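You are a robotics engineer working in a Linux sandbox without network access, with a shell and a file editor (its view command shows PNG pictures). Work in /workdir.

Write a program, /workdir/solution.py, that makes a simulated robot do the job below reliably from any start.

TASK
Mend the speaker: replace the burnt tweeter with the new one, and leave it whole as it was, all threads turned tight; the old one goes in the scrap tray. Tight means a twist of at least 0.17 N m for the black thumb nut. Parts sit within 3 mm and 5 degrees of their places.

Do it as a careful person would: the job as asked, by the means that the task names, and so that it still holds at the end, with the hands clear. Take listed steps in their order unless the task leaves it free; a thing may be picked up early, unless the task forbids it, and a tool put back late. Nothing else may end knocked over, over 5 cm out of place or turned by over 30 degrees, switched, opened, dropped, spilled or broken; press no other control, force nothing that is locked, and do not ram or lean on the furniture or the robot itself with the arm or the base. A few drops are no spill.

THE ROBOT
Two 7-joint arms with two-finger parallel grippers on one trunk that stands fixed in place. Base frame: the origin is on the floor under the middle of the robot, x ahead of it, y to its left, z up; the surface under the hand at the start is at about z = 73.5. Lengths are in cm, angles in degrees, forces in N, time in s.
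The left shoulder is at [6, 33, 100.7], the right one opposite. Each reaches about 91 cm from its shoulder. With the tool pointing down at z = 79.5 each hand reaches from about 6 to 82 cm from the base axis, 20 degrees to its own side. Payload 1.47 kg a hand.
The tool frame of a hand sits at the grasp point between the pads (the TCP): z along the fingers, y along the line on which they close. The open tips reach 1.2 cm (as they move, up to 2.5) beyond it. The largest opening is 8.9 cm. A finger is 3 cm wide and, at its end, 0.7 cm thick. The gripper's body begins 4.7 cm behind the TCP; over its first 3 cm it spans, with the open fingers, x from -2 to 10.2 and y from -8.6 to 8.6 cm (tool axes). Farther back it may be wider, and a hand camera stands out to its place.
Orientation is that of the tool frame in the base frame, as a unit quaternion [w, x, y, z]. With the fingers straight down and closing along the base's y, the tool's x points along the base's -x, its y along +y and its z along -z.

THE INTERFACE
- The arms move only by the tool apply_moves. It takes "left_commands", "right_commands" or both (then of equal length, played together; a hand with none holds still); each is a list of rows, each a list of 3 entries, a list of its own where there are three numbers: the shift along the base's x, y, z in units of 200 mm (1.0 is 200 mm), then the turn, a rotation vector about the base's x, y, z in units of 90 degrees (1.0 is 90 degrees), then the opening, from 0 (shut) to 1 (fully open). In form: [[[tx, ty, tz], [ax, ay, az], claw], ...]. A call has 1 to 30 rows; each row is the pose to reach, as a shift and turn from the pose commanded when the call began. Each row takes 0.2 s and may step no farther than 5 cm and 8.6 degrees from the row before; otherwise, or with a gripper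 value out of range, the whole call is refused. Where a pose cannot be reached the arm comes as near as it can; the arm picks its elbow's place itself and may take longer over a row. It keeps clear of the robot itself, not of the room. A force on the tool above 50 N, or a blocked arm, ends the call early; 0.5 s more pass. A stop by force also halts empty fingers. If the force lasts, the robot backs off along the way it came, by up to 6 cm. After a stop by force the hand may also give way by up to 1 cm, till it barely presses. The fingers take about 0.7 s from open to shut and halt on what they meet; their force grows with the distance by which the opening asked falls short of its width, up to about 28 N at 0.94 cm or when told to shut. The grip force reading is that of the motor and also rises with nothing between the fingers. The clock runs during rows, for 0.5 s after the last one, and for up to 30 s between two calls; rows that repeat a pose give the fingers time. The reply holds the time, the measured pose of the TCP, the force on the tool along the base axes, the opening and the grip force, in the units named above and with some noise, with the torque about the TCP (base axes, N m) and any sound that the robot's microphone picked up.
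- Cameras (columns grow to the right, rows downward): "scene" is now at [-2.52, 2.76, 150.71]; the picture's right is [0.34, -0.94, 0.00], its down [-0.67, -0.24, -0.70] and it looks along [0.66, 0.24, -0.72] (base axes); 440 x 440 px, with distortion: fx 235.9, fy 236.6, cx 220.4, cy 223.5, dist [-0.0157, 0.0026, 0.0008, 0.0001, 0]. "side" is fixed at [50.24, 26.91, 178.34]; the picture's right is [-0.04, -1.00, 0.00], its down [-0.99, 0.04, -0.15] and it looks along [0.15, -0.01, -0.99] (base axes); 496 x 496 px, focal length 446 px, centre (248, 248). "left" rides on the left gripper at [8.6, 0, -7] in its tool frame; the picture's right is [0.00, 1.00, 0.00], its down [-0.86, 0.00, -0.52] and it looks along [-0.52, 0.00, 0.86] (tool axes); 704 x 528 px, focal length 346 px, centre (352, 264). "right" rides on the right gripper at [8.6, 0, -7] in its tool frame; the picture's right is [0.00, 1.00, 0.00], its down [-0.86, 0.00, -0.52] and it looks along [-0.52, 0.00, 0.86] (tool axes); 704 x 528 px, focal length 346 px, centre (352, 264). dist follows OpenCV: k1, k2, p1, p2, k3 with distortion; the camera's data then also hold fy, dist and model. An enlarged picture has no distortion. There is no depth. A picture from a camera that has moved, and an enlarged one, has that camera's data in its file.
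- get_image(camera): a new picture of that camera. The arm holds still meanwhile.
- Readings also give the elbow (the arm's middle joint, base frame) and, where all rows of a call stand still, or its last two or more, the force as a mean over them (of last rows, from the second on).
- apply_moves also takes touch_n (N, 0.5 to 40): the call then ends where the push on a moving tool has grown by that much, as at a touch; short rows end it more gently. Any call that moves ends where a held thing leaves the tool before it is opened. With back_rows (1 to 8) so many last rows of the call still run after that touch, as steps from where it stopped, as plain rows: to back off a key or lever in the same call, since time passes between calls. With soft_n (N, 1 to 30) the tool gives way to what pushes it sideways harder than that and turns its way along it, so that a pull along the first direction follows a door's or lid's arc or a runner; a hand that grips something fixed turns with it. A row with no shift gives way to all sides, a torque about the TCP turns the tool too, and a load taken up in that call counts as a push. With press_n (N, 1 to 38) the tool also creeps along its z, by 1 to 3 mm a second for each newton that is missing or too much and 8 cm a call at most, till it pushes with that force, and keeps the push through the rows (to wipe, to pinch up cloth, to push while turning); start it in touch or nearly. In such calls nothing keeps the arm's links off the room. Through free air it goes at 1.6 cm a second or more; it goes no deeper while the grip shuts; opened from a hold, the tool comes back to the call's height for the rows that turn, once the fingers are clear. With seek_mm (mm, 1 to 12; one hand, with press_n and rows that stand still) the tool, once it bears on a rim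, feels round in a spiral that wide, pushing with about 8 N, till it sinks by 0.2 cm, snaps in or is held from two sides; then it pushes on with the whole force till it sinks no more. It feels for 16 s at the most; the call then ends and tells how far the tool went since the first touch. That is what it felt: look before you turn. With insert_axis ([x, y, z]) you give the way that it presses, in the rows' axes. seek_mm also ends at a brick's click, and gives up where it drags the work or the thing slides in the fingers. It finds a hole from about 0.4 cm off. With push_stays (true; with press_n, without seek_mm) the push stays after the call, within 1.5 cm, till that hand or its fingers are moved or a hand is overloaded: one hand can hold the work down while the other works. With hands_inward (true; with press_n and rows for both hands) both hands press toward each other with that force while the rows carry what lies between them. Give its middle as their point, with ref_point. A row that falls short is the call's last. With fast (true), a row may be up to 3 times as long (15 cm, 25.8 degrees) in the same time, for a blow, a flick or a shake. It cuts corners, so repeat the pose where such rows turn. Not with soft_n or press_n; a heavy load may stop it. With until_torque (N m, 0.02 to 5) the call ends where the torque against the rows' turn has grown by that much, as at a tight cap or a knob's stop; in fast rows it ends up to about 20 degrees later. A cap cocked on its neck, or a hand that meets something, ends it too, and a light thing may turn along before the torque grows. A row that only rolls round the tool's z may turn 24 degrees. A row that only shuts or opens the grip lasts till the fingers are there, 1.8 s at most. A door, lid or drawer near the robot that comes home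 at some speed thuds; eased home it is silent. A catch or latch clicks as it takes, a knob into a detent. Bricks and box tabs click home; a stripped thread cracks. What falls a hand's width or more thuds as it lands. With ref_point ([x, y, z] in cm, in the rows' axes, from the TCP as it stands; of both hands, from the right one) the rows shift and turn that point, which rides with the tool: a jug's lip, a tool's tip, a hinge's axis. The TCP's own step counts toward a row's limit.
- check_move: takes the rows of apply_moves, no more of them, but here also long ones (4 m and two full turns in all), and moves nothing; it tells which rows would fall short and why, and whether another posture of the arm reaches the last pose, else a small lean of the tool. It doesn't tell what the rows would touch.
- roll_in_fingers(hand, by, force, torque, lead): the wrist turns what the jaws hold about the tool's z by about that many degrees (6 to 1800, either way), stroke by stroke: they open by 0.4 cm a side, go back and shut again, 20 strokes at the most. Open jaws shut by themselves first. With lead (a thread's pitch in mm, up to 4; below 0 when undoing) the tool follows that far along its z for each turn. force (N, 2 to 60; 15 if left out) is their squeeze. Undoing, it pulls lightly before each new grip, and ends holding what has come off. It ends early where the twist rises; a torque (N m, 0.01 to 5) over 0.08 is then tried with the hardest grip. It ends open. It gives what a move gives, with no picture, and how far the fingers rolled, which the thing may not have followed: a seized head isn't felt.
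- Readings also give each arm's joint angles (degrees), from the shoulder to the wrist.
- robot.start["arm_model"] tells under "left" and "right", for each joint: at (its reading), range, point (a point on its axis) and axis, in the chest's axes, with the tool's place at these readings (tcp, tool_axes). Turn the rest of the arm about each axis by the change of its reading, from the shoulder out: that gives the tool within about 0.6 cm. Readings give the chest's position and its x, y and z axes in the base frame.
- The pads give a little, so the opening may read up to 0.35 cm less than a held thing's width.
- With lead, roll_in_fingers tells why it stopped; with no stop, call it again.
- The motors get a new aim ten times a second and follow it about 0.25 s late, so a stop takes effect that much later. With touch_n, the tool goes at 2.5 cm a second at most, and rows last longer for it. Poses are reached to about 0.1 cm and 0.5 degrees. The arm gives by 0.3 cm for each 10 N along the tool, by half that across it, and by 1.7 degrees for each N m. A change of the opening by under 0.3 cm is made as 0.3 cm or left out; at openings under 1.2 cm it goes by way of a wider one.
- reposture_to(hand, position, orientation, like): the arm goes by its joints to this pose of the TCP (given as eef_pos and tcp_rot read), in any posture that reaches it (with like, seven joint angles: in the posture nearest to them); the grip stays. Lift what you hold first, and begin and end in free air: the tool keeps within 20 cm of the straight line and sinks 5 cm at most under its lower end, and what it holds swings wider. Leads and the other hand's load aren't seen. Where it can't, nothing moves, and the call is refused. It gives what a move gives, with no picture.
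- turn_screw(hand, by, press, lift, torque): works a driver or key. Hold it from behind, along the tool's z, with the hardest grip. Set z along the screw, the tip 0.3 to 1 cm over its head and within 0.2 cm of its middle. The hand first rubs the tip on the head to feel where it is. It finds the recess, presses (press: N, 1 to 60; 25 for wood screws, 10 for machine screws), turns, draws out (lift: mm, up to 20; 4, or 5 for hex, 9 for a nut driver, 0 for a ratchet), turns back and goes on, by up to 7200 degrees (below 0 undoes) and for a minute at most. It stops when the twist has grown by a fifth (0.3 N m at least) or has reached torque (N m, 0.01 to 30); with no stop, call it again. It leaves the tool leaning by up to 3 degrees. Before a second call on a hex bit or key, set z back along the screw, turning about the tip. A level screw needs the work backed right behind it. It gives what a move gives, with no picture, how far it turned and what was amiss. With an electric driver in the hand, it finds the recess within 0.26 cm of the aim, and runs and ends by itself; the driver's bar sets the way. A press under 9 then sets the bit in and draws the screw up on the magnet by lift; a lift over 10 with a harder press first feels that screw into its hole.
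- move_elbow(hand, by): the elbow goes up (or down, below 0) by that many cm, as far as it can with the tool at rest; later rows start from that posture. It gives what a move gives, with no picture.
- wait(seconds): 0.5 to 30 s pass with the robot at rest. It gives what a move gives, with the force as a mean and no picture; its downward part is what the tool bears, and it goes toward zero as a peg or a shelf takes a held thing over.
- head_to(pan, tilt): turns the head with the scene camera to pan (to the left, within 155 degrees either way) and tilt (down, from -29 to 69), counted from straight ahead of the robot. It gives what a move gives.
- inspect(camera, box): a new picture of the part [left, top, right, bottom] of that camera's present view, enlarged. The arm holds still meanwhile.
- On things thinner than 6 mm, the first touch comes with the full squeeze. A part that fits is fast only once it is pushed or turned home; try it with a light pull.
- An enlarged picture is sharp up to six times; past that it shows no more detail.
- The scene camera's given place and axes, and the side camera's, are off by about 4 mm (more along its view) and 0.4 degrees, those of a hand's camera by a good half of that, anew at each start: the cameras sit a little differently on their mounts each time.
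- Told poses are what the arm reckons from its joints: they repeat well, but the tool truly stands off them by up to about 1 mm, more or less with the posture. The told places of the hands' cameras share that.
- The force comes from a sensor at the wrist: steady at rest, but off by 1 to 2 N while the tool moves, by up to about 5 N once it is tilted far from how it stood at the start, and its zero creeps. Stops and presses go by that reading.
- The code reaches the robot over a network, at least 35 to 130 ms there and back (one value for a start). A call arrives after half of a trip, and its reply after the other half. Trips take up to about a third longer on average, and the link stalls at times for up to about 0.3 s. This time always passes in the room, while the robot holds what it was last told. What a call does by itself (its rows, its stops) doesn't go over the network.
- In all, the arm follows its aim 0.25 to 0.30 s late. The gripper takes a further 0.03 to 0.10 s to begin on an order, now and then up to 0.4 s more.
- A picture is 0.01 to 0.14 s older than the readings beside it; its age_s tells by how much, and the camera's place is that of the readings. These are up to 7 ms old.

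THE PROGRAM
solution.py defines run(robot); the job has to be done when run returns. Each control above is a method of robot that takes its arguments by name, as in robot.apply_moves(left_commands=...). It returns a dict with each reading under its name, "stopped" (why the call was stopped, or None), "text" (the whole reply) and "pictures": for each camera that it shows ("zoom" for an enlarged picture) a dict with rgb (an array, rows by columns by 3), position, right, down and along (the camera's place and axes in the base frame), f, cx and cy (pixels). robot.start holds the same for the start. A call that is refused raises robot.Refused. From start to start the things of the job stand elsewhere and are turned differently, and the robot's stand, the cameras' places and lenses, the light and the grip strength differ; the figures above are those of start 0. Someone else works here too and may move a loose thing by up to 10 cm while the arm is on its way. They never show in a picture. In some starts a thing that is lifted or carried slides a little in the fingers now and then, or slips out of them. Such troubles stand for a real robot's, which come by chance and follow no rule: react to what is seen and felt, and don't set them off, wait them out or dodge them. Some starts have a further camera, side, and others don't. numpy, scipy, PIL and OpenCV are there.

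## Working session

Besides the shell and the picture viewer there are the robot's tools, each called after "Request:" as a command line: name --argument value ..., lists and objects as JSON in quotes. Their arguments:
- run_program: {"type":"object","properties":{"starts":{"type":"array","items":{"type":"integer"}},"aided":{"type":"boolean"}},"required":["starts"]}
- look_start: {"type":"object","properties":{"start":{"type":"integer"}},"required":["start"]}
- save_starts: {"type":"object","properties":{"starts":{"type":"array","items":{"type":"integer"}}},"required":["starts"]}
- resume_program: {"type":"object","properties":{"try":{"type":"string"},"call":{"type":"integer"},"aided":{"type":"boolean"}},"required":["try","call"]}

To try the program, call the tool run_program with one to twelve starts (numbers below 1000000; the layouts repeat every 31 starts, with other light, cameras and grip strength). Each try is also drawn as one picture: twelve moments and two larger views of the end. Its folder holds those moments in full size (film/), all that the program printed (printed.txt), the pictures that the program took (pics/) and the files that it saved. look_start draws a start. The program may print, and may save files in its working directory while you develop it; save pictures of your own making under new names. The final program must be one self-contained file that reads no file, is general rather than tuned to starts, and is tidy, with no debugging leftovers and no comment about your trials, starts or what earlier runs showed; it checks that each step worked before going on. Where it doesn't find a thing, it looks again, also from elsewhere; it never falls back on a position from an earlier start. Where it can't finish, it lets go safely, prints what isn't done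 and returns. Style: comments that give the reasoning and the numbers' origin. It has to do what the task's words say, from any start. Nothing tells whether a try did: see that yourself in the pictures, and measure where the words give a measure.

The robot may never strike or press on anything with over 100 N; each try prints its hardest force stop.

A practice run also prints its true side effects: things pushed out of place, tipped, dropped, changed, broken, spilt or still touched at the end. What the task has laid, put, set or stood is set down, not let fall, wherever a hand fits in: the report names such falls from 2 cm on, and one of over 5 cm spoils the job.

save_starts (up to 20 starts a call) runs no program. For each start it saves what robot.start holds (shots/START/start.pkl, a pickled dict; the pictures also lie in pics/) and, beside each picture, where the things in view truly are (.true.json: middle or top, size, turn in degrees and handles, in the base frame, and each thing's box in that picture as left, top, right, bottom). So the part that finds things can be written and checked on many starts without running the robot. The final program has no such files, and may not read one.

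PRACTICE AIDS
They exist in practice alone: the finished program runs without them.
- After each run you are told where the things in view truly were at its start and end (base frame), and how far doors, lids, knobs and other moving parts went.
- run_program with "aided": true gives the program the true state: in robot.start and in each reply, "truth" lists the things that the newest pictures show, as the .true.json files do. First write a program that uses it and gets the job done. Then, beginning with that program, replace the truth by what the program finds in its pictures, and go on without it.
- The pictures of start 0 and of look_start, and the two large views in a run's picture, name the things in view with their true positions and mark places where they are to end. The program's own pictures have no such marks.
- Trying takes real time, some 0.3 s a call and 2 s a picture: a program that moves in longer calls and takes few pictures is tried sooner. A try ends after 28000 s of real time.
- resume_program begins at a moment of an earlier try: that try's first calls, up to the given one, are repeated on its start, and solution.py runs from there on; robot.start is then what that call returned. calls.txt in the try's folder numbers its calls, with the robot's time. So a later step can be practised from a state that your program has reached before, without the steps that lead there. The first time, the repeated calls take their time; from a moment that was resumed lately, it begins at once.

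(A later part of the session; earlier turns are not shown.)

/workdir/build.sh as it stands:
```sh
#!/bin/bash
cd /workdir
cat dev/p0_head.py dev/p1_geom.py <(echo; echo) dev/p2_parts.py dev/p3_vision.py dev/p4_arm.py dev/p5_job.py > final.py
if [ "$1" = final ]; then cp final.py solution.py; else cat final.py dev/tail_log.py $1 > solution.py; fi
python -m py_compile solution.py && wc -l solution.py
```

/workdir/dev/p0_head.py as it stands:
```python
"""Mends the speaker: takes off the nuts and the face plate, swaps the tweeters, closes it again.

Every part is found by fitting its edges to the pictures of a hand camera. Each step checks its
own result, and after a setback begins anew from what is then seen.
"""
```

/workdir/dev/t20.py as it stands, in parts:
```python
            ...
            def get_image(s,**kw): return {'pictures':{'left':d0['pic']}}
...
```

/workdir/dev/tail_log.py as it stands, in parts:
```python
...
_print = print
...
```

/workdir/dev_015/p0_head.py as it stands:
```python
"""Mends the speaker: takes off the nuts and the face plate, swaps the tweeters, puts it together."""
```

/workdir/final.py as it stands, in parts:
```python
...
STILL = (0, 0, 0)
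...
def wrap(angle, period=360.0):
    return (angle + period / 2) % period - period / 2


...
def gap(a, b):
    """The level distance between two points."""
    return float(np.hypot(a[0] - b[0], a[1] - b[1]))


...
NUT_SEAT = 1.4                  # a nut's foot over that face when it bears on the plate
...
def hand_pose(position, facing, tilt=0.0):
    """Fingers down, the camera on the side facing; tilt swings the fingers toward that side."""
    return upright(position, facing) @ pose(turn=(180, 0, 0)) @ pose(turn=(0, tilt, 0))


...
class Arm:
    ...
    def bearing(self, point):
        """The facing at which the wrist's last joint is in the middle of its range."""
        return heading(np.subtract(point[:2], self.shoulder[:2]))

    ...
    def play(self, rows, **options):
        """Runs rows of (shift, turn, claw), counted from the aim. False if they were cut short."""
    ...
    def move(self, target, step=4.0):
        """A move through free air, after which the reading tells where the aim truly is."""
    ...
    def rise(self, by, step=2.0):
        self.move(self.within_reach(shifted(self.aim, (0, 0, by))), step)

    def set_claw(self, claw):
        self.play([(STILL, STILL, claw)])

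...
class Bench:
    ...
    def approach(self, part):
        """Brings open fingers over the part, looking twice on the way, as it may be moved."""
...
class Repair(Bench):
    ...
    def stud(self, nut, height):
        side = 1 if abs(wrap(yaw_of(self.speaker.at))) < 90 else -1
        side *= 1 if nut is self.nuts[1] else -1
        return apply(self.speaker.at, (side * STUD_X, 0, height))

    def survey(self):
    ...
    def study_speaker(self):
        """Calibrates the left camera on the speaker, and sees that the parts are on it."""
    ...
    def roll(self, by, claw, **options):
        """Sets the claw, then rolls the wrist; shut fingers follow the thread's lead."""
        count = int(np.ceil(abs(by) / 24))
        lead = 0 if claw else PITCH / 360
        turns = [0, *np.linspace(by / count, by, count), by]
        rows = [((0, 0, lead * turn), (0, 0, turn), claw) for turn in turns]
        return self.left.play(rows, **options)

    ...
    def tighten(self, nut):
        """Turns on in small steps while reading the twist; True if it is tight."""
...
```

```bash
cd /workdir && cat > dev/x_exp.py <<'EOF'
def run(robot):
    b = Repair(robot); arm = b.left; b.survey(); b.study_speaker(); nut = b.nuts[0]; b.approach(nut)
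    def yaw():
        T = robot.get_image(camera='left')['truth']; p = b.stud(nut, 0)
        t = [x for x in T if 'nut' in x['name'] and 'centre' in x and gap(x['centre'], p) < 1]
        s = [x for x in T if 'plate' in x['name'] and 'yaw' in x]
        return t[0]['yaw'] - s[0]['yaw'] if t and s else np.nan
    y0 = yaw(); rel = lambda: wrap(y0 - yaw())
    def grip(tw, dz=0):
        arm.set_claw(nut.claw); p = b.stud(nut, NUT_SEAT + nut.grip + dz); arm.move(hand_pose(p, arm.bearing(p) + tw), 1.0)
    def heard():
        return [l for l in arm.reading['text'].split('\n') if 'heard' in l]
    def undo():
        grip(-40); arm.set_claw(0.0); b.roll(90, 0.0); return rel()
    # the initial state: undo in small steps
    grip(-40); idle = arm['ft_torque'][2]; arm.set_claw(0.0); t = []
    for k in range(14):
        b.roll(4, 0.0); t.append((round(arm['ft_torque'][2] - idle, 2), rel()))
    _print('undo', t)
    grip(60); arm.set_claw(0.0); t = []
    for k in range(30):
        b.roll(-3, 0.0); t.append((round(arm['ft_torque'][2] - idle, 2), rel()))
    _print('redo', t)
    u = undo(); grip(120); b.roll(-240, 0.0, until_torque=0.12); r1 = rel(); ok = b.tighten(nut); r2 = rel(); b.tighten(nut); _print('A', u, r1, r2, ok, rel())
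    u = undo(); grip(90); arm.set_claw(0.0); arm.play([(STILL, (0, 0, -6 * k), 0.0) for k in range(1, 31)]); _print('C slow', u, rel(), heard())
    u = undo(); grip(120); b.roll(-240, 0.0); _print('B fast', u, rel(), heard())
    u = undo(); grip(120, -0.2); b.roll(-240, 0.0); _print('E deep fast', u, rel(), heard())
    for tq in (0.17, 0.22, 0.3):
        u = undo(); grip(0); arm.reading = robot.roll_in_fingers(hand='left', by=240, force=28, torque=tq, lead=1.0); arm.aim = arm.pose
        _print('D', tq, u, rel(), arm.reading['stopped'], heard())
    arm.rise(5)
EOF
./build.sh dev/x_exp.py
```

```text
1706 solution.py
```

Request:
run_program --starts '[145,149,1]' --aided true

```text
start 145: the program crashed; ended at 8 s after 3 calls; force stops 0; side effects: none; picture: runs/027_start145/film.png
truly, at the start (base frame, cm): cherry wall speaker middle [69.7, 15.9, 78.3], turned -93.0 degrees; new tweeter middle [60.6, -9.0, 75.1], turned -49.0 degrees; aluminium face plate middle [70.1, 22.7, 81.7], turned -93.0 degrees; black thumb nut middle [65.6, 22.9, 83.1], turned -93.0 degrees; black thumb nut middle [74.6, 22.4, 83.1], turned -93.0 degrees; burnt tweeter middle [70.1, 22.7, 80.8], turned -93.0 degrees; scrap top [66.0, 39.5, 73.9], turned -90.0 degrees
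truly, at the end (base frame, cm): cherry wall speaker middle [69.7, 15.9, 78.3], turned -93.0 degrees; new tweeter middle [60.6, -9.0, 75.1], turned -49.0 degrees; aluminium face plate middle [70.1, 22.7, 81.7], turned -93.0 degrees; black thumb nut middle [65.6, 22.9, 83.1], turned -93.0 degrees; black thumb nut middle [74.6, 22.4, 83.1], turned -93.0 degrees; burnt tweeter middle [70.1, 22.7, 80.8], turned -93.0 degrees; scrap top [66.0, 39.5, 73.9], turned -90.0 degrees
Traceback (most recent call last):
  File "solution.py", line 1677, in run
    b = Repair(robot); arm = b.left; b.survey(); b.study_speaker(); nut = b.nuts[0]; b.approach(nut)
                                     ~~~~~~~~^^
  File "solution.py", line 1253, in survey
    self.see(view, thing, lookout[1:3], 42)
    ~~~~~~~~^^^^^^^^^^^^^^^^^^^^^^^^^^^^^^^
  File "solution.py", line 1656, in see
    tr = [(t['centre'], t['yaw'], t['tilt']) for t in self.left.robot.truth if t['name'] == key and 'centre' in t]
                                                      ^^^^^^^^^^^^^^^^^^^^^
TypeError: 'function' object is not iterable

start 149: the program crashed; ended at 8 s after 3 calls; force stops 0; side effects: none; picture: runs/027_start149/film.png
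truly, at the start (base frame, cm): cherry wall speaker middle [71.5, 11.5, 78.3], turned -88.0 degrees; new tweeter middle [80.0, -11.7, 75.1], turned 39.0 degrees; aluminium face plate middle [71.3, 18.3, 81.7], turned -88.0 degrees; black thumb nut middle [66.8, 18.2, 83.1], turned -88.0 degrees; black thumb nut middle [75.8, 18.5, 83.1], turned -88.0 degrees; burnt tweeter middle [71.3, 18.3, 80.8], turned -88.0 degrees; scrap top [66.0, 39.5, 73.9], turned -90.0 degrees
truly, at the end (base frame, cm): cherry wall speaker middle [71.5, 11.5, 78.3], turned -88.0 degrees; new tweeter middle [80.0, -11.7, 75.1], turned 39.0 degrees; aluminium face plate middle [71.3, 18.3, 81.7], turned -88.0 degrees; black thumb nut middle [66.8, 18.2, 83.1], turned -88.0 degrees; black thumb nut middle [75.8, 18.5, 83.1], turned -88.0 degrees; burnt tweeter middle [71.3, 18.3, 80.8], turned -88.0 degrees; scrap top [66.0, 39.5, 73.9], turned -90.0 degrees
Traceback (most recent call last):
  File "solution.py", line 1677, in run
    b = Repair(robot); arm = b.left; b.survey(); b.study_speaker(); nut = b.nuts[0]; b.approach(nut)
                                     ~~~~~~~~^^
  File "solution.py", line 1253, in survey
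    self.see(view, thing, lookout[1:3], 42)
    ~~~~~~~~^^^^^^^^^^^^^^^^^^^^^^^^^^^^^^^
  File "solution.py", line 1656, in see
    tr = [(t['centre'], t['yaw'], t['tilt']) for t in self.left.robot.truth if t['name'] == key and 'centre' in t]
                                                      ^^^^^^^^^^^^^^^^^^^^^
TypeError: 'function' object is not iterable

start 1: the program crashed; ended at 8 s after 3 calls; force stops 0; side effects: none; picture: runs/027_start1/film.png
truly, at the start (base frame, cm): cherry wall speaker middle [67.3, 21.6, 78.3], turned -40.0 degrees; new tweeter middle [57.4, 1.5, 75.1], turned 39.0 degrees; aluminium face plate middle [62.1, 26.0, 81.7], turned -40.0 degrees; black thumb nut middle [59.2, 22.5, 83.1], turned -40.0 degrees; black thumb nut middle [65.0, 29.4, 83.1], turned -40.0 degrees; burnt tweeter middle [62.1, 26.0, 80.8], turned -40.0 degrees; scrap top [66.0, 44.5, 73.9], turned -90.0 degrees; scrap tray middle [66.0, 44.5, 74.7], turned -90.0 degrees
truly, at the end (base frame, cm): cherry wall speaker middle [67.3, 21.6, 78.3], turned -40.0 degrees; new tweeter middle [57.4, 1.5, 75.1], turned 39.0 degrees; aluminium face plate middle [62.1, 26.0, 81.7], turned -40.0 degrees; black thumb nut middle [59.2, 22.5, 83.1], turned -40.0 degrees; black thumb nut middle [65.0, 29.4, 83.1], turned -40.0 degrees; burnt tweeter middle [62.1, 26.0, 80.8], turned -40.0 degrees; scrap top [66.0, 44.5, 73.9], turned -90.0 degrees
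Traceback (most recent call last):
  File "solution.py", line 1677, in run
    b = Repair(robot); arm = b.left; b.survey(); b.study_speaker(); nut = b.nuts[0]; b.approach(nut)
                                     ~~~~~~~~^^
  File "solution.py", line 1253, in survey
    self.see(view, thing, lookout[1:3], 42)
    ~~~~~~~~^^^^^^^^^^^^^^^^^^^^^^^^^^^^^^^
  File "solution.py", line 1656, in see
    tr = [(t['centre'], t['yaw'], t['tilt']) for t in self.left.robot.truth if t['name'] == key and 'centre' in t]
                                                      ^^^^^^^^^^^^^^^^^^^^^
TypeError: 'function' object is not iterable
```

```bash
cd /workdir && ls && cat build.sh && cat dev/x_exp.py && wc -l dev/p*.py
```

```text
__pycache__
build.sh
dev
dev_013
dev_015
final.py
la.sh
lg.sh
mont.py
pics
reach.py
runs
shots
solution.py
start0
summ.py
#!/bin/bash
cd /workdir
cat dev/p0_head.py dev/p1_geom.py <(echo; echo) dev/p2_parts.py dev/p3_vision.py dev/p4_arm.py dev/p5_job.py > final.py
if [ "$1" = final ]; then cp final.py solution.py; else cat final.py dev/tail_log.py $1 > solution.py; fi
python -m py_compile solution.py && wc -l solution.py
def run(robot):
    b = Repair(robot); arm = b.left; b.survey(); b.study_speaker(); nut = b.nuts[0]; b.approach(nut)
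    def yaw():
        T = robot.get_image(camera='left')['truth']; p = b.stud(nut, 0)
        t = [x for x in T if 'nut' in x['name'] and 'centre' in x and gap(x['centre'], p) < 1]
        s = [x for x in T if 'plate' in x['name'] and 'yaw' in x]
        return t[0]['yaw'] - s[0]['yaw'] if t and s else np.nan
    y0 = yaw(); rel = lambda: wrap(y0 - yaw())
    def grip(tw, dz=0):
        arm.set_claw(nut.claw); p = b.stud(nut, NUT_SEAT + nut.grip + dz); arm.move(hand_pose(p, arm.bearing(p) + tw), 1.0)
    def heard():
        return [l for l in arm.reading['text'].split('\n') if 'heard' in l]
    def undo():
        grip(-40); arm.set_claw(0.0); b.roll(90, 0.0); return rel()
    # the initial state: undo in small steps
    grip(-40); idle = arm['ft_torque'][2]; arm.set_claw(0.0); t = []
    for k in range(14):
        b.roll(4, 0.0); t.append((round(arm['ft_torque'][2] - idle, 2), rel()))
    _print('undo', t)
    grip(60); arm.set_claw(0.0); t = []
    for k in range(30):
        b.roll(-3, 0.0); t.append((round(arm['ft_torque'][2] - idle, 2), rel()))
    _print('redo', t)
    u = undo(); grip(120); b.roll(-240, 0.0, until_torque=0.12); r1 = rel(); ok = b.tighten(nut); r2 = rel(); b.tighten(nut); _print('A', u, r1, r2, ok, rel())
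    u = undo(); grip(90); arm.set_claw(0.0); arm.play([(STILL, (0, 0, -6 * k), 0.0) for k in range(1, 31)]); _print('C slow', u, rel(), heard())
    u = undo(); grip(120); b.roll(-240, 0.0); _print('B fast', u, rel(), heard())
    u = undo(); grip(120, -0.2); b.roll(-240, 0.0); _print('E deep fast', u, rel(), heard())
    for tq in (0.17, 0.22, 0.3):
        u = undo(); grip(0); arm.reading = robot.roll_in_fingers(hand='left', by=240, force=28, torque=tq, lead=1.0); arm.aim = arm.pose
        _print('D', tq, u, rel(), arm.reading['stopped'], heard())
    arm.rise(5)
    5 dev/p0_head.py
   66 dev/p1_geom.py
  199 dev/p2_parts.py
  317 dev/p3_vision.py
  223 dev/p4_arm.py
  804 dev/p5_job.py
   10 dev/pm.py
 1624 total
```

```bash
cd /workdir && head -c 22000 dev/p5_job.py
```

```text
# ----------------------------------------------------------------------------------------------
# The work bench: finding, picking up and setting down
# ----------------------------------------------------------------------------------------------

PAD_MIDDLE = 2.05  # the middle of the pads' hold lies so far beyond the TCP
TILTS = (-20, 60)  # within these, the gripper's body and the wrist stay higher than the finger tips
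CLEAR_Z = SPEAKER_Z + 4.3  # 1.5 cm over the nuts, which are the highest things in reach
# Points over which a hand camera looks for things, and how high above the table.
LOOKOUTS = [("left", 66, 20, 52), ("left", 64, 52, 42), ("left", 64, -2, 40),
            ("right", 68, -18, 44), ("left", 72, 32, 32), ("right", 64, -28, 36)]


class Bench:
    def __init__(self, robot):
        self.left, self.right = Arm(robot, "left"), Arm(robot, "right")
        self.table, self.speaker, self.tray = Table(), make_speaker(), make_tray()
        self.plate = make_plate()
        self.nuts = [make_nut(name, self.speaker) for name in ("near nut", "far nut")]
        self.burnt = make_tweeter("burnt tweeter", self.speaker,
                                  lambda red, green, blue: red > 0.95 * blue)
        self.new = make_tweeter("new tweeter", self.speaker,
                                lambda red, green, blue: blue > 1.7 * red)
        self.parts = [self.plate, *self.nuts, self.burnt, self.new]
        self.threaded = set(self.nuts)

    def lying(self, *but):
        """The things whose place is known and that are in no hand."""
        but += (self.left.load, self.right.load)
        return [thing for thing in (self.speaker, self.tray, *self.parts)
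                if thing.at is not None and not thing.astray and thing not in but]

    def is_on_speaker(self, thing):
        return thing in self.parts and self.speaker.covers(thing.place)

    def rest_height(self, thing, point):
        """The height of the thing's origin when it stands upright at that point."""
        if thing not in self.parts:
            return TABLE_Z - thing.low[2]
        studs = apply(self.speaker.at, [(-STUD_X, 0, 0), (STUD_X, 0, 0)])
        if thing in self.nuts and min(gap(point, stud) for stud in studs) < 1:
            # On a stud a nut stays as high as it was left, and one that fell there stays on top.
            return thing.place[2] if thing in self.threaded else SPEAKER_Z + NUT_START
        if thing in self.nuts and self.plate in self.lying() and self.plate.covers(point):
            return self.plate.place[2] + self.plate.high[2]
        if thing in (self.burnt, self.new) and gap(point, self.speaker.place) < 0.6:
            return SPEAKER_Z
        if self.speaker.covers(point):
            return SPEAKER_Z - thing.low[2]
        return (TRAY_Z if self.tray.covers(point) else TABLE_Z) - thing.low[2]

    def is_twin(self, thing, at):
        """Whether what looks like the thing in that pose is the other one of its shape."""
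        return any(thing in pair and other in pair and gap(other.place, at[:3, 3]) < 1.5
                   for pair in (self.nuts, (self.burnt, self.new)) for other in self.lying(thing))

    def may_stand(self, thing, at):
        """Whether the thing is upright in that pose, and something level bears it."""
        return (lean_of(at) < 1 and abs(self.rest_height(thing, at[:3, 3]) - at[2, 3]) < 0.1
                and not self.is_twin(thing, at))

    def candidates(self, view, thing, near, radius):
        """Fits of the upright thing within radius of near, at each height that it may have."""
        yaws = np.arange(0, max(thing.period, 1), 4)
        if thing.period and radius < 3:
            yaws = yaw_of(thing.at) + np.arange(-8, 9, 2)
        elif thing is self.speaker and thing.at is not None:
            # Where its ends are out of view, it also fits turned end for end about the woofer.
            yaws = yaw_of(thing.at) + np.arange(-80, 81, 4)
        turns = [upright(STILL, yaw) for yaw in yaws]
        ground = level_grid(np.subtract(near[:2], radius), np.add(near[:2], radius + 0.01),
                            radius / 6, 0).reshape(-1, 3)
        ground = [*ground, *(other.place for other in self.lying()
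                             if gap(other.place, near) < 1.5 * radius)]
        fits = []
        for z in {round(self.rest_height(thing, point), 2) for point in ground}:
            # The search is as coarse as about a fortieth of the thing's size.
            fits += [settle(view, thing, guess, thing.size / 40)
                     for guess in search(view, thing, turns, z, near, radius)]
            if thing.at is not None and abs(thing.place[2] - z) < 0.1:
                unmoved = upright((*thing.place[:2], z), yaw_of(thing.at))
                fits.append(settle(view, thing, unmoved, 0))
        return [(at, share) for at, share, _ in sorted(fits, key=lambda found: -found[2])
                if share > 0.3 and self.may_stand(thing, at) and has_its_colour(view, thing, at)]

    def see(self, view, thing, near, radius):
        """Looks for the upright thing within radius of near, and notes its pose if it is there."""
        enlarged = []
        for at, share in self.candidates(view, thing, near, radius):
            if thing in self.nuts:
                # Small and black as it is, only an enlarged view tells a nut from other things.
                if len(enlarged) == 4 or any(gap(at[:3, 3], other) < 0.3 for other in enlarged):
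                    continue
                enlarged.append(at[:3, 3])
                close = view.arm.look_closely(view, thing, thing.corners(at))
                at, share, _ = settle(close, thing, at, 0.15)
            if share > thing.sure:
                self.note(thing, at)
                return True
        return False

    def note(self, thing, at):
        if thing.at is not None and thing.period == 180:
            # Of its two like ends, take each to be the one that was there before.
            at = at @ upright(STILL, 180 * (at[:3, 0] @ thing.at[:3, 0] < 0))
        if thing is self.speaker and thing.at is not None:
            for part in self.lying(thing):
                if self.is_on_speaker(part):
                    part.at = at @ inverse(thing.at) @ part.at
        thing.at, thing.astray = at, False

    def see_again(self, view, thing):
        """Looks where the thing was, then as far round it as someone may have moved it."""
        # A tray that was moved along one of its walls would still half fit where it was.
        radii = [13] if thing is self.tray else [1.5, 13]
        return any(self.see(view, thing, thing.place, radius) for radius in radii)

    def look_out(self, side, x, y, height):
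        arm = self.left if side == "left" else self.right
        self.make_way_for(arm)
        arm.unfold(arm.vantage((x, y, TABLE_Z), height))
        return arm.look()

    def measure(self, part, first, point):
        """Looks from all round at a part that fell near a point of the ground.

        Notes how it lies, or returns False if it isn't there.
        """
        arm, views = self.left, [first]
        region = box_corners(point - part.size * np.array([1.3, 1.3, 0]), point + 1.3 * part.size)
        for twist in (-90, -30, 30, 90):
            above = (*point[:2], max(point[2] + 9, CLEAR_Z + 2.5))
            hand = arm.within_reach(hand_pose(above, arm.bearing(point) + twist))
            if not self.speaker.hides(point[None] + (0, 0, 1), apply(hand, CAMERA)).any():
                self.travel(arm, hand)
                views.append(arm.look_closely(arm.look(), part, region))
        # It may hang in the tweeter's hole, or lie on the plate, a stud or the tray's rim.
        floors = point[2] + np.arange(-1.6, 2.5, 0.8)
        for at, share in any_way(views, part, floors, point, 1.5, 1)[:1]:
            # From all round, a mere look-alike fits with about half of its edges at best.
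            if len(views) > 2 and share > 0.61 and not self.is_twin(part, at):
                if not part.period:  # its own y is made level, for the fingers to close along
                    at = upright(at[:3, 3], heading(at[:3, 2])) @ pose(turn=(0, lean_of(at), 0))
                standing = upright((*at[:2, 3], self.rest_height(part, at[:3, 3])), yaw_of(at))
                stands = lean_of(at) < 5 and abs(standing[2, 3] - at[2, 3]) < 0.25
                self.note(part, standing if stands else at)
                return True
        return False

    def find_fallen(self, part):
        """Searches patch by patch for a part that may lie any way, the nearest patches first."""
        floors = [TABLE_Z + 0.2, TABLE_Z + 2.2, SPEAKER_Z, SPEAKER_Z + 1.6]
        for aside in sorted(itertools.product((0, 12, -12), repeat=2), key=np.linalg.norm):
            middle, tried = part.place[:2] + aside, []
            view = self.look_out("left", *middle, 32)
            self.see_again(view, self.speaker)
            patch = ring(7 + part.size, TABLE_Z + 4, 2, middle)[:, :3]
            close = self.left.look_closely(view, part, patch)
            for at, share in any_way([close], part, floors, middle, 8, 4):
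                ground = SPEAKER_Z if self.speaker.covers(at[:3, 3]) else TABLE_Z
                point = np.array([*at[:2, 3], ground])
                if (share > 0.58 and -2.5 < part.corners(at)[:, 2].min() - ground < 3.5
                        and not self.is_twin(part, at) and len(tried) < 3
                        and all(gap(point, other) > part.size for other in tried)):
                    if self.measure(part, close, point):
                        return True
                    tried.append(point)
        return False

    def hunt(self, thing):
        """Looks for a thing that isn't where it was, first round there, then all over the table."""
        if thing.astray and self.find_fallen(thing):
            return
        lookouts = list(LOOKOUTS)
        if thing.at is not None:
            x, y, _ = thing.place
            side = "left" if y > -10 else "right"
            lookouts = [(side, x, y + aside, 32) for aside in (0, 10, -10)] + lookouts
        for side, x, y, height in lookouts:
            view = self.look_out(side, x, y, height)
            if thing is not self.speaker:
                self.see_again(view, self.speaker)
            if self.see(view, thing, (x, y), 0.8 * height):
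                return
        if thing.at is not None and thing in self.parts and thing not in self.threaded:
            thing.astray = True  # it may have toppled
        raise Setback(f"the {thing.name} is nowhere to be seen")

    def make_way_for(self, arm):
        """Draws the other arm back to its own side."""
        other = self.right if arm is self.left else self.left
        if gap(other.aim[:3, 3], other.folded[:3, 3]) > 3:
            other.unfold(other.folded)

    def travel(self, arm, target):
        """Goes up, across and down, so that the hand and its load pass over everything."""
        self.make_way_for(arm)
        if arm.aim[2, 3] > SPEAKER_Z + 20:  # from a lookout, or from being folded
            above = hand_pose((*target[:2, 3], SPEAKER_Z + 16), arm.bearing(target[:3, 3]))
            arm.unfold(arm.within_reach(above))
        for end in (arm.aim, target):
            lack = CLEAR_Z - arm.lowest(end)
            if lack > 0.3 and gap(arm.aim[:3, 3], target[:3, 3]) > 1:
                arm.move(arm.within_reach(shifted(end, (0, 0, lack))), 3.0)
        arm.move(target, 3.0 if arm.load else 4.5)

    def crowding(self, hand, part):
        """Grows as the opened hand comes within 2 cm of other things; 100 or more if it touches."""
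        points = apply(hand, hand_points(part.claw * FULL_OPENING))
        gaps = [thing.distance(points).min() for thing in self.lying(part)]
        gaps = np.array([*gaps, points[:, 2].min() - TABLE_Z])
        return (np.maximum(2 - gaps, 0) ** 2).sum() + 100 * (gaps < 0.1).sum()

    def grips(self, part):
        """The hand's poses that close across the part, each with what speaks against it."""
        middle = apply(part.at, (0, 0, part.grip - PAD_MIDDLE))
        for turn, tilt in itertools.product(range(0, 360, part.period or 15), range(-20, 41, 10)):
            across = part.at[:3, :3] @ upright(STILL, turn)[:3, 1]
            slope = np.degrees(np.arcsin(np.clip(across[2], -1, 1)))
            if abs(slope) > 35:
                continue
            hand = upright(middle, heading(across) - 90) @ pose(turn=(slope, 0, 0))
            hand = hand @ hand_pose(STILL, 0, tilt)
            # Best is a hold that has the part upright when the hand is, as it needs no other.
            upright_at = tilt_for(inverse(hand) @ part.at)
            cost = abs(upright_at) / 4 + 2 * (abs(upright_at) > 8) + abs(slope) / 10
            cost += abs(upright_at - np.clip(upright_at, *TILTS)) / 2
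            for aside, deeper in itertools.product((0, -0.7, 0.7), (0, -0.4, 0.4)):
                # Off the pads' middle the hold is weaker, but the finger tips may have more room.
                yield (cost + 8 * (bool(aside) + bool(deeper)),
                       hand @ pose((aside, 0, deeper - PAD_MIDDLE)))

    def choose_grip(self, part, former=None):
        """The arm and the hand's pose with the most room, and with no more tilt than reach asks."""
        options = []
        for (cost, hand), arm in itertools.product(self.grips(part), (self.left, self.right)):
            twist = abs(arm.twist(hand))
            if twist <= 100 and arm.reaches(shifted(hand, (0, 0, 2))):
                if former is not None:  # a look is the more exact, the less the hand moves after it
                    cost += np.linalg.norm(turn_of(hand @ inverse(former))) / 30
                options.append((cost + twist / 100 + 6 * (arm is self.right), arm, hand))
        least, best = 100 + min((option[0] for option in options), default=0), None
        for cost, arm, hand in sorted(options, key=lambda option: option[0]):
            if cost < least and (cost := cost + self.crowding(hand, part)) < least:
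                least, best = cost, (arm, hand)
        if best is None:
            part.astray = part not in self.threaded  # it may have been mistaken
            raise Setback(f"no hand gets at the {part.name}")
        return best

    def approach(self, part):
        """Brings open fingers over the part, looking twice on the way, as it may be moved."""
        for _ in range(5):
            if part.astray:
                self.hunt(part)
            arm, grip = self.choose_grip(part)
            arm.set_claw(part.claw)
            if not self.may_stand(part, part.at):
                # As it lies oddly it was just measured, and will be again if the grip fails.
                part.astray = True
                self.travel(arm, arm.within_reach(grip @ pose((0, 0, -6))))
                return arm, grip
            for back in (10, 3.5):
                self.travel(arm, arm.within_reach(grip @ pose((0, 0, -back))))
                view, before = arm.look(), part.place
                things = [self.speaker, part] if self.is_on_speaker(part) else [part]
                missing = next((thing for thing in things if not self.see_again(view, thing)), None)
                if missing:
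                    self.hunt(missing)
                if missing or gap(before, part.place) > 1.5:
                    break
                chosen, grip = self.choose_grip(part, grip)
                if chosen is not arm:
                    break
            else:
                return arm, grip
        raise Setback(f"the {part.name} doesn't stay where it is seen")

    def close_on(self, arm, part, grip):
        arm.move(arm.within_reach(grip @ pose((0, 0, -3))))
        if not arm.follow(grip, 0.5, touch_n=6):
            raise Setback(f"the fingers met something on the way to the {part.name}")
        arm.set_claw(0.0)
        if not -0.45 < arm["width"] - part.width < 0.25:
            arm.set_claw(part.claw)
            raise Setback(f"the fingers didn't close on the {part.name}")

    def pick_up(self, part):
        """Returns the arm that then holds the part, lifted clear of what it stood on or in."""
        for arm in (self.left, self.right):
            if arm.load is part:
                return arm
        arm, grip = self.approach(part)
        self.close_on(arm, part, grip)
        arm.take(part)
        # It leaves a hole or the studs along its own axis, even where it has jammed there askew.
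        way = part.at[:3, 2] if lean_of(part.at) < 40 else np.array([0, 0, 1])
        if not arm.follow(shifted(arm.aim, 2.6 * way), 0.5, touch_n=12):
            arm.follow(grip, 0.5)
            arm.release()
            part.astray = True
            raise Setback(f"the {part.name} doesn't come free")
        return arm

    def fetch(self, part):
        """Gets the part into the left hand, so held that it is upright when the hand is.

        One that lies askew, or that only a tilted hand or the right one reaches, is first stood
        nearer. From upside down that takes two turns.
        """
        for _ in range(5):
            arm = self.pick_up(part)
            if arm is self.left and abs(tilt_for(arm.held)) < 8:
                return arm
            self.set_aside(arm)
        raise Setback(f"the {part.name} can't be brought upright into the left hand")

    def check_hold(self, arm):
        """Measures how the part sits in the fingers.

        Returns a view of what lies round it, and whether the part could be made out.
        """
        part, view = arm.load, arm.look()
        expected = arm.pose @ arm.held
        close = arm.look_closely(view, part, part.corners(expected)) if part in self.nuts else view
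        # Between two flat pads a part can slide, and tip about the line on which they close.
        best, most = None, 0
        for tip, sink in itertools.product((0, 12, -12, 25, -25), (0, 0.4, 0.8, 1.2)):
            start = shifted(expected @ pose(turn=(0, tip, 0)), (0, 0, -sink))
            point = start[:3, 3]
            found = search(close, part, [shifted(start, -point)], point[2], point, 1.5, 1)
            for guess in [start, *found]:
                at, share, met = fit([close], part, guess, SLIDE + LIFT + TURN + TIP, 0.2)
                if share > part.sure and met > most:
                    best, most, plain = at, met, share > part.sure + 0.13
            if best is not None and plain:
                break
        if best is not None:
            if np.radians(lean_of(inverse(expected) @ best)) * part.size < 0.06:
                # So little at the rim is the picture's noise rather than a tipping.
                level = shifted(expected, best[:3, 3] - expected[:3, 3])
                best = fit([close], part, level, SLIDE + LIFT + TURN)[0]
            part.at, arm.held = best, inverse(arm.pose) @ best
        view.hide(part.corners(part.at))
        return view, best is not None

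    def hand_for(self, arm, point, facing):
        """The hand's pose that has the held part upright at the point."""
        hand = inverse(arm.held)
        return upright(point, facing - yaw_of(hand)) @ hand

    def hand_on(self, arm, ground, tilt=0.0):
        """The hand's pose that sets the held part on a point of the ground.

        The part is as nearly upright as the hand's TILTS allow, but for the tilt asked.
        """
        hand = hand_pose(STILL, arm.bearing(ground), np.clip(tilt_for(arm.held) + tilt, *TILTS))
        return shifted(hand, ground - (*(hand @ arm.held)[:2, 3], arm.lowest(hand)))

    def lower(self, arm, hand, leeway):
        """Lowers the part till it bears, slowly from leeway over the pose on.

        Returns how high it stays.
        """
        arm.move(shifted(hand, (0, 0, max(leeway, arm.aim[2, 3] - hand[2, 3]))), 2.0)
        if (arm.follow(shifted(hand, (0, 0, leeway)), 0.5, touch_n=6)
                and arm.follow(shifted(hand, (0, 0, -leeway)), 0.15, touch_n=4)):
            raise Setback(f"nothing bears the {arm.load.name}")
        return arm.pose[2, 3] - hand[2, 3]

    def set_down(self, arm, hand, measured):
        """Lowers the part, lets go and draws back. False, with it held, if it bears too early."""
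        part, lean = arm.load, lean_of(hand @ arm.held)
        leeway = 0.6 if measured and lean < 3 else 2.0
        if self.lower(arm, hand, leeway + 0.2) > leeway:
            return False
        arm.release()
        part.at, part.astray = upright((hand @ arm.held)[:3, 3], yaw_of(part.at)), lean > 3
        arm.rise(7 if self.tray.covers(part.place) else 5)
        return True

    def free_spot(self, arm):
        """The nearest bare place for the arm's load that the left hand gets at."""
        part = arm.load
        size = np.hypot(*part.high[:2]) if part.period else part.high[0]
        room = self.table.room() - size
        for thing in self.lying(part):
            room = np.minimum(room, thing.level_distance(self.table.grid) - size)
        points, room = self.table.grid[room > 1], room[room > 1]
        from_left = np.linalg.norm(points[:, :2] - self.left.shoulder[:2], axis=1)
        cost = (np.linalg.norm(points[:, :2] - part.place[:2], axis=1)
                + 8 * np.maximum(4.5 - room, 0) + 6 * np.maximum(from_left - 66, 0))
        for point in points[np.argsort(cost)]:
            hand = self.hand_on(arm, point)
            if (arm.reaches(shifted(hand, (0, 0, 11)))
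                    and self.crowding(shifted(hand, (0, 0, 0.3)), part) < 3.5):
                return point
        raise Setback(f"there is no bare place for the {part.name}")

    def set_aside(self, arm):
        """Stands the held part on the table, after seeing that nothing was moved to that place."""
        part = arm.load
        for _ in range(4):
            point = self.free_spot(arm)
            self.travel(arm, shifted(self.hand_on(arm, point), (0, 0, 9)))
            view, measured = self.check_hold(arm)
```

```bash
cd /workdir && tail -c +22001 dev/p5_job.py
```

```text
            for thing in self.lying():
                if thing.level_distance(point) < 10 + part.size and not self.is_on_speaker(thing):
                    self.see_again(view, thing)
            if min(thing.level_distance(point) for thing in self.lying()) > part.size:
                break
        if not self.set_down(arm, self.hand_on(arm, point), measured):
            self.table.avoid(point)
            raise Setback(f"something lies where the {part.name} was to go")
        if part.astray or not self.see(arm.look(), part, point, 2.5):
            part.astray = True
            self.hunt(part)


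# ----------------------------------------------------------------------------------------------
# The job
# ----------------------------------------------------------------------------------------------

STROKE = 240  # degrees a grip, half to either side of the middle of the wrist's range


class Repair(Bench):
    def __init__(self, robot):
        super().__init__(robot)
        self.home = None  # where the speaker stood, if it had to be drawn nearer

    def stud(self, nut, height):
        side = 1 if abs(wrap(yaw_of(self.speaker.at))) < 90 else -1
        side *= 1 if nut is self.nuts[1] else -1
        return apply(self.speaker.at, (side * STUD_X, 0, height))

    def survey(self):
        for lookout in LOOKOUTS[:2]:
            view = self.look_out(*lookout)
            for thing in (self.speaker, self.tray, self.new):
                if thing.at is None and self.speaker.at is not None or thing is self.speaker:
                    self.see(view, thing, lookout[1:3], 42)
            if self.speaker.at is not None:
                self.table.update(view, self.speaker)
        for thing in (self.speaker, self.tray, self.new):
            if thing.at is None:
                self.hunt(thing)

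    def study_speaker(self):
        """Calibrates the left camera on the speaker, and sees that the parts are on it."""
        arm, views, poses = self.left, [], []
        whole = Thing("", [self.speaker.edges, self.plate.edges], self.speaker.boxes, 360)
        arm.set_claw(1.0)
        # Views from one spot alone couldn't tell a turned camera from a turned speaker.
        spots = [(0, -11, 13), (-90, -4, 12), (0, 3, 15), (90, 0, 12), (0, 0, 8)]
        for twist, along, height in spots:
            point = apply(self.speaker.at, (0, along, height))
            hand = hand_pose(point, arm.bearing(point) + twist)
            self.travel(arm, arm.within_reach(hand))
            view = arm.look()
            if not self.see_again(view, self.speaker):
                self.hunt(self.speaker)
                raise Setback("the speaker isn't where it was")
            views.append(view)
            poses.append(fit([view], whole, self.speaker.at, ANY, 0.4)[0])
        mount, at, misfit_left = calibrate(views, whole, poses)
        if misfit_left > 0.5:
            raise Setback("the views of the speaker don't agree")
        arm.mount, self.speaker.at = mount, at
        self.plate.at, self.burnt.at = at, upright(at[:3, 3])
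        for nut in self.nuts:
            nut.at = upright(self.stud(nut, NUT_SEAT))

    def slide_speaker(self, by):
        """Slides the speaker by its face plate, gripped 2 cm short of the middle for the reach."""
        arm = self.left
        near = (self.stud(self.nuts[0], 0) - self.speaker.place) / STUD_X
        grip = hand_pose(self.speaker.place + 2 * near + (0, 0, self.plate.grip), heading(-near))
        arm.set_claw(self.plate.claw)
        self.travel(arm, arm.within_reach(shifted(grip, (0, 0, 4))))
        before = self.speaker.at
        if not self.see_again(arm.look(), self.speaker):
            self.hunt(self.speaker)
        if gap(before[:3, 3], self.speaker.place) > 0.5:
            raise Setback("the speaker isn't where it was")
        self.close_on(arm, self.plate, self.speaker.at @ inverse(before) @ grip)
        arm.follow(shifted(arm.aim, by), 0.5, touch_n=30)
        arm.set_claw(self.plate.claw)
        arm.rise(5)
        self.note(self.speaker, shifted(self.speaker.at, by))
        if not self.see_again(arm.look(), self.speaker):
            self.hunt(self.speaker)

    def beyond_reach(self):
        """By how much the far stud is too far off for an upright hand."""
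        hand = hand_pose(self.stud(self.nuts[1], NUT_START + 5), 0)
        return gap(hand[:3, 3], self.left.within_reach(hand)[:3, 3])

    def draw_speaker_near(self):
        """Only an upright hand can turn a nut, so the far one must be within its reach."""
        for _ in range(3):
            lack = self.beyond_reach()
            if lack == 0:
                return
            if self.home is None:
                self.home = self.speaker.at
            inward = self.left.bearing(self.stud(self.nuts[1], 0)) + 180

            def way(turn):
                # 1 cm more, as the arm gives by about half of that under the drag.
                return upright(STILL, inward + turn)[:3, 0] * (lack + 1) / np.cos(np.radians(turn))

            def cost(turn):
                gaps = [self.speaker.level_distance(thing.corners(thing.at) - way(turn)).min()
                        for thing in (self.tray, self.new)]
                return np.linalg.norm(way(turn)) + 10 * max(2 - min(gaps), 0)

            self.slide_speaker(way(min(range(-45, 46, 15), key=cost)))
        raise Setback("the speaker doesn't come near enough")

    def put_speaker_back(self):
        for _ in range(3):
            if self.home is None or gap(self.home[:3, 3], self.speaker.place) < 1:
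                return
            self.slide_speaker(self.home[:3, 3] - self.speaker.place)
        raise Setback("the speaker doesn't slide back")

    def roll(self, by, claw, **options):
        """Sets the claw, then rolls the wrist; shut fingers follow the thread's lead."""
        count = int(np.ceil(abs(by) / 24))
        lead = 0 if claw else PITCH / 360
        turns = [0, *np.linspace(by / count, by, count), by]
        rows = [((0, 0, lead * turn), (0, 0, turn), claw) for turn in turns]
        return self.left.play(rows, **options)

    def lifts_off(self):
        """Lifts the gripped nut off its stud, unless a light pull shows that the thread holds."""
        arm, start = self.left, self.left.aim
        # Arm and pads give by 0.06 cm a newton, so 0.3 cm beyond any push pulls with about 5 N.
        arm.play([((0, 0, 0.3 + 0.07 * max(arm.push, 0)), STILL, 0.0)] * 3)
        if arm.push > -1.5 and arm.follow(shifted(arm.aim, (0, 0, 1.2)), 0.3, touch_n=5):
            return True
        arm.follow(start, 1.0)
        return False

    def unscrew(self, nut):
        arm = self.left
        self.approach(nut)
        if self.beyond_reach():
            raise Setback("the speaker isn't where it was")
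        height = nut.place[2] - SPEAKER_Z
        point = self.stud(nut, height + nut.grip)
        self.close_on(arm, nut, hand_pose(point, arm.bearing(point) - STROKE / 2))
        for _ in range(16):  # the thread takes about six turns
            self.roll(STROKE, 0.0)
            height = min(height + PITCH * STROKE / 360, NUT_START)
            nut.at = upright(self.stud(nut, height))
            if self.lifts_off():
                self.threaded.discard(nut)
                nut.at = upright(apply(arm.pose, (0, 0, nut.grip)))
                return arm.take(nut)
            self.roll(-STROKE, nut.claw)
        raise Setback(f"the {nut.name} doesn't come off")

    def take_off_nut(self, nut):
        if nut in self.threaded:
            self.draw_speaker_near()
            self.unscrew(nut)
        self.set_aside(self.fetch(nut))

    def take_off_plate(self):
        self.set_aside(self.fetch(self.plate))

    def is_scrapped(self):
        place = self.burnt.place
        return self.tray.level_distance(place) < -1.5 and place[2] < TRAY_Z + 2.8

    def scrap_burnt_tweeter(self):
        def into_tray():
            for tilt in range(0, 41, 10):  # a tilted hand reaches farther
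                hand = self.hand_on(arm, np.array([*self.tray.place[:2], TRAY_Z]), tilt)
                if arm.reaches(shifted(hand, (0, 0, 5))):
                    return hand
            raise Setback("the scrap tray is out of reach")

        try:
            arm = self.fetch(self.burnt)
        except Setback:
            if self.is_scrapped() and not self.left.load:
                return self.back_off()  # it fell into the tray, to where no hand gets at it
            raise
        for _ in range(3):
            before = self.tray.place
            self.travel(arm, arm.within_reach(shifted(into_tray(), (0, 0, 10))))
            view, measured = self.check_hold(arm)
            if not self.see_again(view, self.tray):
                self.set_aside(arm)
                self.hunt(self.tray)
                raise Setback("the scrap tray isn't where it was")
            if gap(before, self.tray.place) < 1:
                break
        if not self.set_down(arm, into_tray(), measured):
            raise Setback("the burnt tweeter doesn't get down into the tray")
        view = arm.look()
        self.see_again(view, self.tray)
        if not self.see(view, self.burnt, self.burnt.place, 4):
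            self.burnt.astray = True
            self.hunt(self.burnt)
        if not self.is_scrapped():
            raise Setback("the burnt tweeter isn't in the tray")

    def line_up(self, part, goal, hover):
        """Brings the part over its place on the speaker, both measured in the same view.

        goal() gives that place and the hand's facing. Returns the hand's pose with it home.
        """
        arm = self.left
        for _ in range(4):
            hand = self.hand_for(arm, *goal())
            self.travel(arm, arm.within_reach(shifted(hand, (0, 0, hover))))
            view, measured = self.check_hold(arm)
            if not measured or lean_of(arm.held) < (174 if part in self.nuts else 167):
                self.set_aside(arm)
                raise Setback(f"the {part.name} has shifted in the fingers")
            if not self.see_again(view, self.speaker):
                self.set_aside(arm)
                self.hunt(self.speaker)
                raise Setback("the speaker isn't where it was")
            hand = self.hand_for(arm, *goal())
            # Near its goal the arm's own errors are the same as there, and drop out.
            if gap(hand[:3, 3], arm.aim[:3, 3]) < 0.6:
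                return hand
        raise Setback(f"the {part.name} can't be brought over its place")

    def seat(self, part, goal, hover, above):
        """Puts the held part home, and sees that it is within the task's 3 mm and 5 degrees."""
        arm, hand = self.left, self.line_up(part, goal, hover)
        if self.lower(arm, hand, above) > 0.4:
            # With under 1 mm of play it may catch on a rim, and then has to be felt home.
            arm.play([(STILL, STILL, 0.0)] * 3, press_n=8, seek_mm=3)
        if arm.pose[2, 3] - hand[2, 3] > 0.4:
            raise Setback(f"the {part.name} doesn't go down into its place")
        arm.release()
        part.at = upright(self.speaker.place, yaw_of(part.at))
        arm.rise(4.5)
        view = arm.look()
        if not (self.see_again(view, self.speaker) and self.see(view, part, part.place, 1.5)):
            part.astray = True
            raise Setback(f"the {part.name} isn't in its place")
        off = inverse(self.speaker.at) @ fit([view], part, part.at, ANY)[0]
        if (gap(off[:3, 3], STILL) > 0.25 or off[2, 3] > 0.4 or lean_of(off) > 4
                or part.period and abs(wrap(yaw_of(off), 180)) > 3):
            part.astray = True
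            raise Setback(f"the {part.name} sits askew")

    def fit_new_tweeter(self):
        self.fetch(self.new)

        def goal():
            return self.speaker.place, heading(self.stud(self.nuts[1], 0) - self.speaker.place)

        self.seat(self.new, goal, 4.8, 2.4)

    def fit_plate(self):
        arm = self.fetch(self.plate)

        def goal():
            along = heading(self.stud(self.nuts[1], 0) - self.speaker.place)
            return self.speaker.place, along + wrap(yaw_of(inverse(arm.held)), 180)

        self.seat(self.plate, goal, 3.8, 2.7)

    def start_nut(self, nut):
        arm = self.fetch(nut)

        def goal():
            point = self.stud(nut, NUT_START)
            return point, arm.bearing(point) + 45

        hand = self.line_up(nut, goal, 1.8)
        if self.lower(arm, hand, 0.7) > 0.45:
            raise Setback(f"the {nut.name} doesn't get down on its stud")
        # The first third of a turn goes round the stud, wherever the nut sits in the fingers.
        for _ in range(3):
            about = upright(self.stud(nut, 0))
            arm.follow(about @ upright((0, 0, -0.04), -50) @ inverse(about) @ arm.aim, 1.0)
        if self.lifts_off():
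            raise Setback(f"the {nut.name} didn't take the thread")
        arm.release()
        self.threaded.add(nut)
        nut.at = upright(self.stud(nut, NUT_START))

    def tighten(self, nut):
        """Turns on in small steps while reading the twist; True if it is tight."""
        arm, twists = self.left, []
        arm.set_claw(nut.claw)
        point = self.stud(nut, NUT_SEAT + nut.grip)
        arm.move(hand_pose(point, arm.bearing(point) + 45))
        idle = arm["ft_torque"][2]
        for _ in range(15):
            self.roll(-6, 0.0)
            twists.append(arm["ft_torque"][2] - idle)
        arm.set_claw(nut.claw)
        # The reading chatters as the pads slip over the knurls, so one high value isn't enough.
        return sorted(twists)[-3] >= TIGHT + 0.02

    def check_down(self, nut):
        """Seen at a slant, a nut that has jammed short of the plate seems to stand off its stud."""
        arm = self.left
        point = self.stud(nut, NUT_SEAT)
        nut.at = upright(point)
        arm.move(arm.within_reach(hand_pose(point + (0, 0, nut.grip + 4), yaw_of(arm.aim))), 2.0)
        view = arm.look()
        if not (self.see_again(view, self.speaker) and self.see(view, nut, point, 1.5)
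                and gap(nut.place, self.stud(nut, 0)) < 0.15):
            raise Setback(f"the {nut.name} isn't down on the face plate")

    def screw_on(self, nut):
        arm = self.left
        self.draw_speaker_near()
        if nut in self.threaded:
            self.approach(nut)
        else:
            self.start_nut(nut)
        arm.set_claw(nut.claw)
        height = nut.place[2] - SPEAKER_Z
        for _ in range(16):
            point = self.stud(nut, height + nut.grip)
            start = hand_pose(point, arm.bearing(point) + STROKE / 2)
            back = arm.twist(start) - arm.twist(arm.aim)
            if gap(arm.aim[:3, 3], point) < 0.5 and back > 24:
                self.roll(back, nut.claw)
            self.travel(arm, start)
            free = self.roll(-STROKE, 0.0, until_torque=0.12)
            height = max(height - PITCH * STROKE / 360, NUT_SEAT)
            nut.at = upright(self.stud(nut, height))
            if not free and self.tighten(nut):
                return self.check_down(nut)
        raise Setback(f"the {nut.name} doesn't get tight")

    def steps(self):
        near, far = self.nuts
        return [("find the speaker, the tray and the new tweeter", self.survey),
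                ("measure the speaker", self.study_speaker),
                ("take off the near nut", lambda: self.take_off_nut(near)),
                ("take off the far nut", lambda: self.take_off_nut(far)),
                ("take off the face plate", self.take_off_plate),
                ("put the burnt tweeter in the scrap tray", self.scrap_burnt_tweeter),
                ("put the new tweeter in", self.fit_new_tweeter),
                ("put the face plate back", self.fit_plate),
                ("screw the far nut tight", lambda: self.screw_on(far)),
                ("screw the near nut tight", lambda: self.screw_on(near)),
                ("slide the speaker back", self.put_speaker_back)]

    def back_off(self):
        """Goes straight up out of whatever the hands are among, with any load that comes along."""
        for arm in (self.left, self.right):
            if not arm.load and arm.claw == 0:
                arm.set_claw(min((arm["width"] + 1.5) / FULL_OPENING, 1.0))
            if arm.pose[2, 3] < CLEAR_Z + 3:
                up = arm.within_reach(shifted(arm.aim, (0, 0, 4)))
                if not arm.follow(up, 0.5, touch_n=10) and arm.load:
                    arm.release()
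                    arm.move(up, 1.0)

    def let_go(self):
        """Sets down what is still held, if need be right where it is, and lifts the hands clear."""
        for arm in (self.left, self.right):
            with contextlib.suppress(Setback, arm.robot.Refused):
                if arm.load:
                    self.set_aside(arm)
            with contextlib.suppress(Setback, arm.robot.Refused):
                if arm.load:
                    arm.follow(shifted(arm.aim, (0, 0, TABLE_Z - arm.aim[2, 3])), 0.4, touch_n=4)
                    arm.release()
            with contextlib.suppress(Setback, arm.robot.Refused):
                self.back_off()
                if arm.aim[2, 3] < SPEAKER_Z + 15:
                    arm.rise(SPEAKER_Z + 18 - arm.aim[2, 3], 3.0)

    def persist(self, step):
        """Tries a step, and after a setback again from what is then seen. True once it is done."""
        for attempt in range(8):
            try:
                if attempt:
                    self.back_off()
                if attempt in (3, 6):  # what fails time and again may come from a bad grip
                    for arm in (self.left, self.right):
                        if arm.load:
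                            self.set_aside(arm)
                step()
                return True
            except (Setback, self.left.robot.Refused) as trouble:
                print(f"Trouble: {trouble}.")
        return False


def run(robot):
    repair = Repair(robot)
    steps = repair.steps()
    while steps and repair.persist(steps[0][1]):
        print(f"Done: {steps.pop(0)[0]}.")
    repair.let_go()
    if steps:
        print("Not done:", "; ".join(what for what, _ in steps))
```

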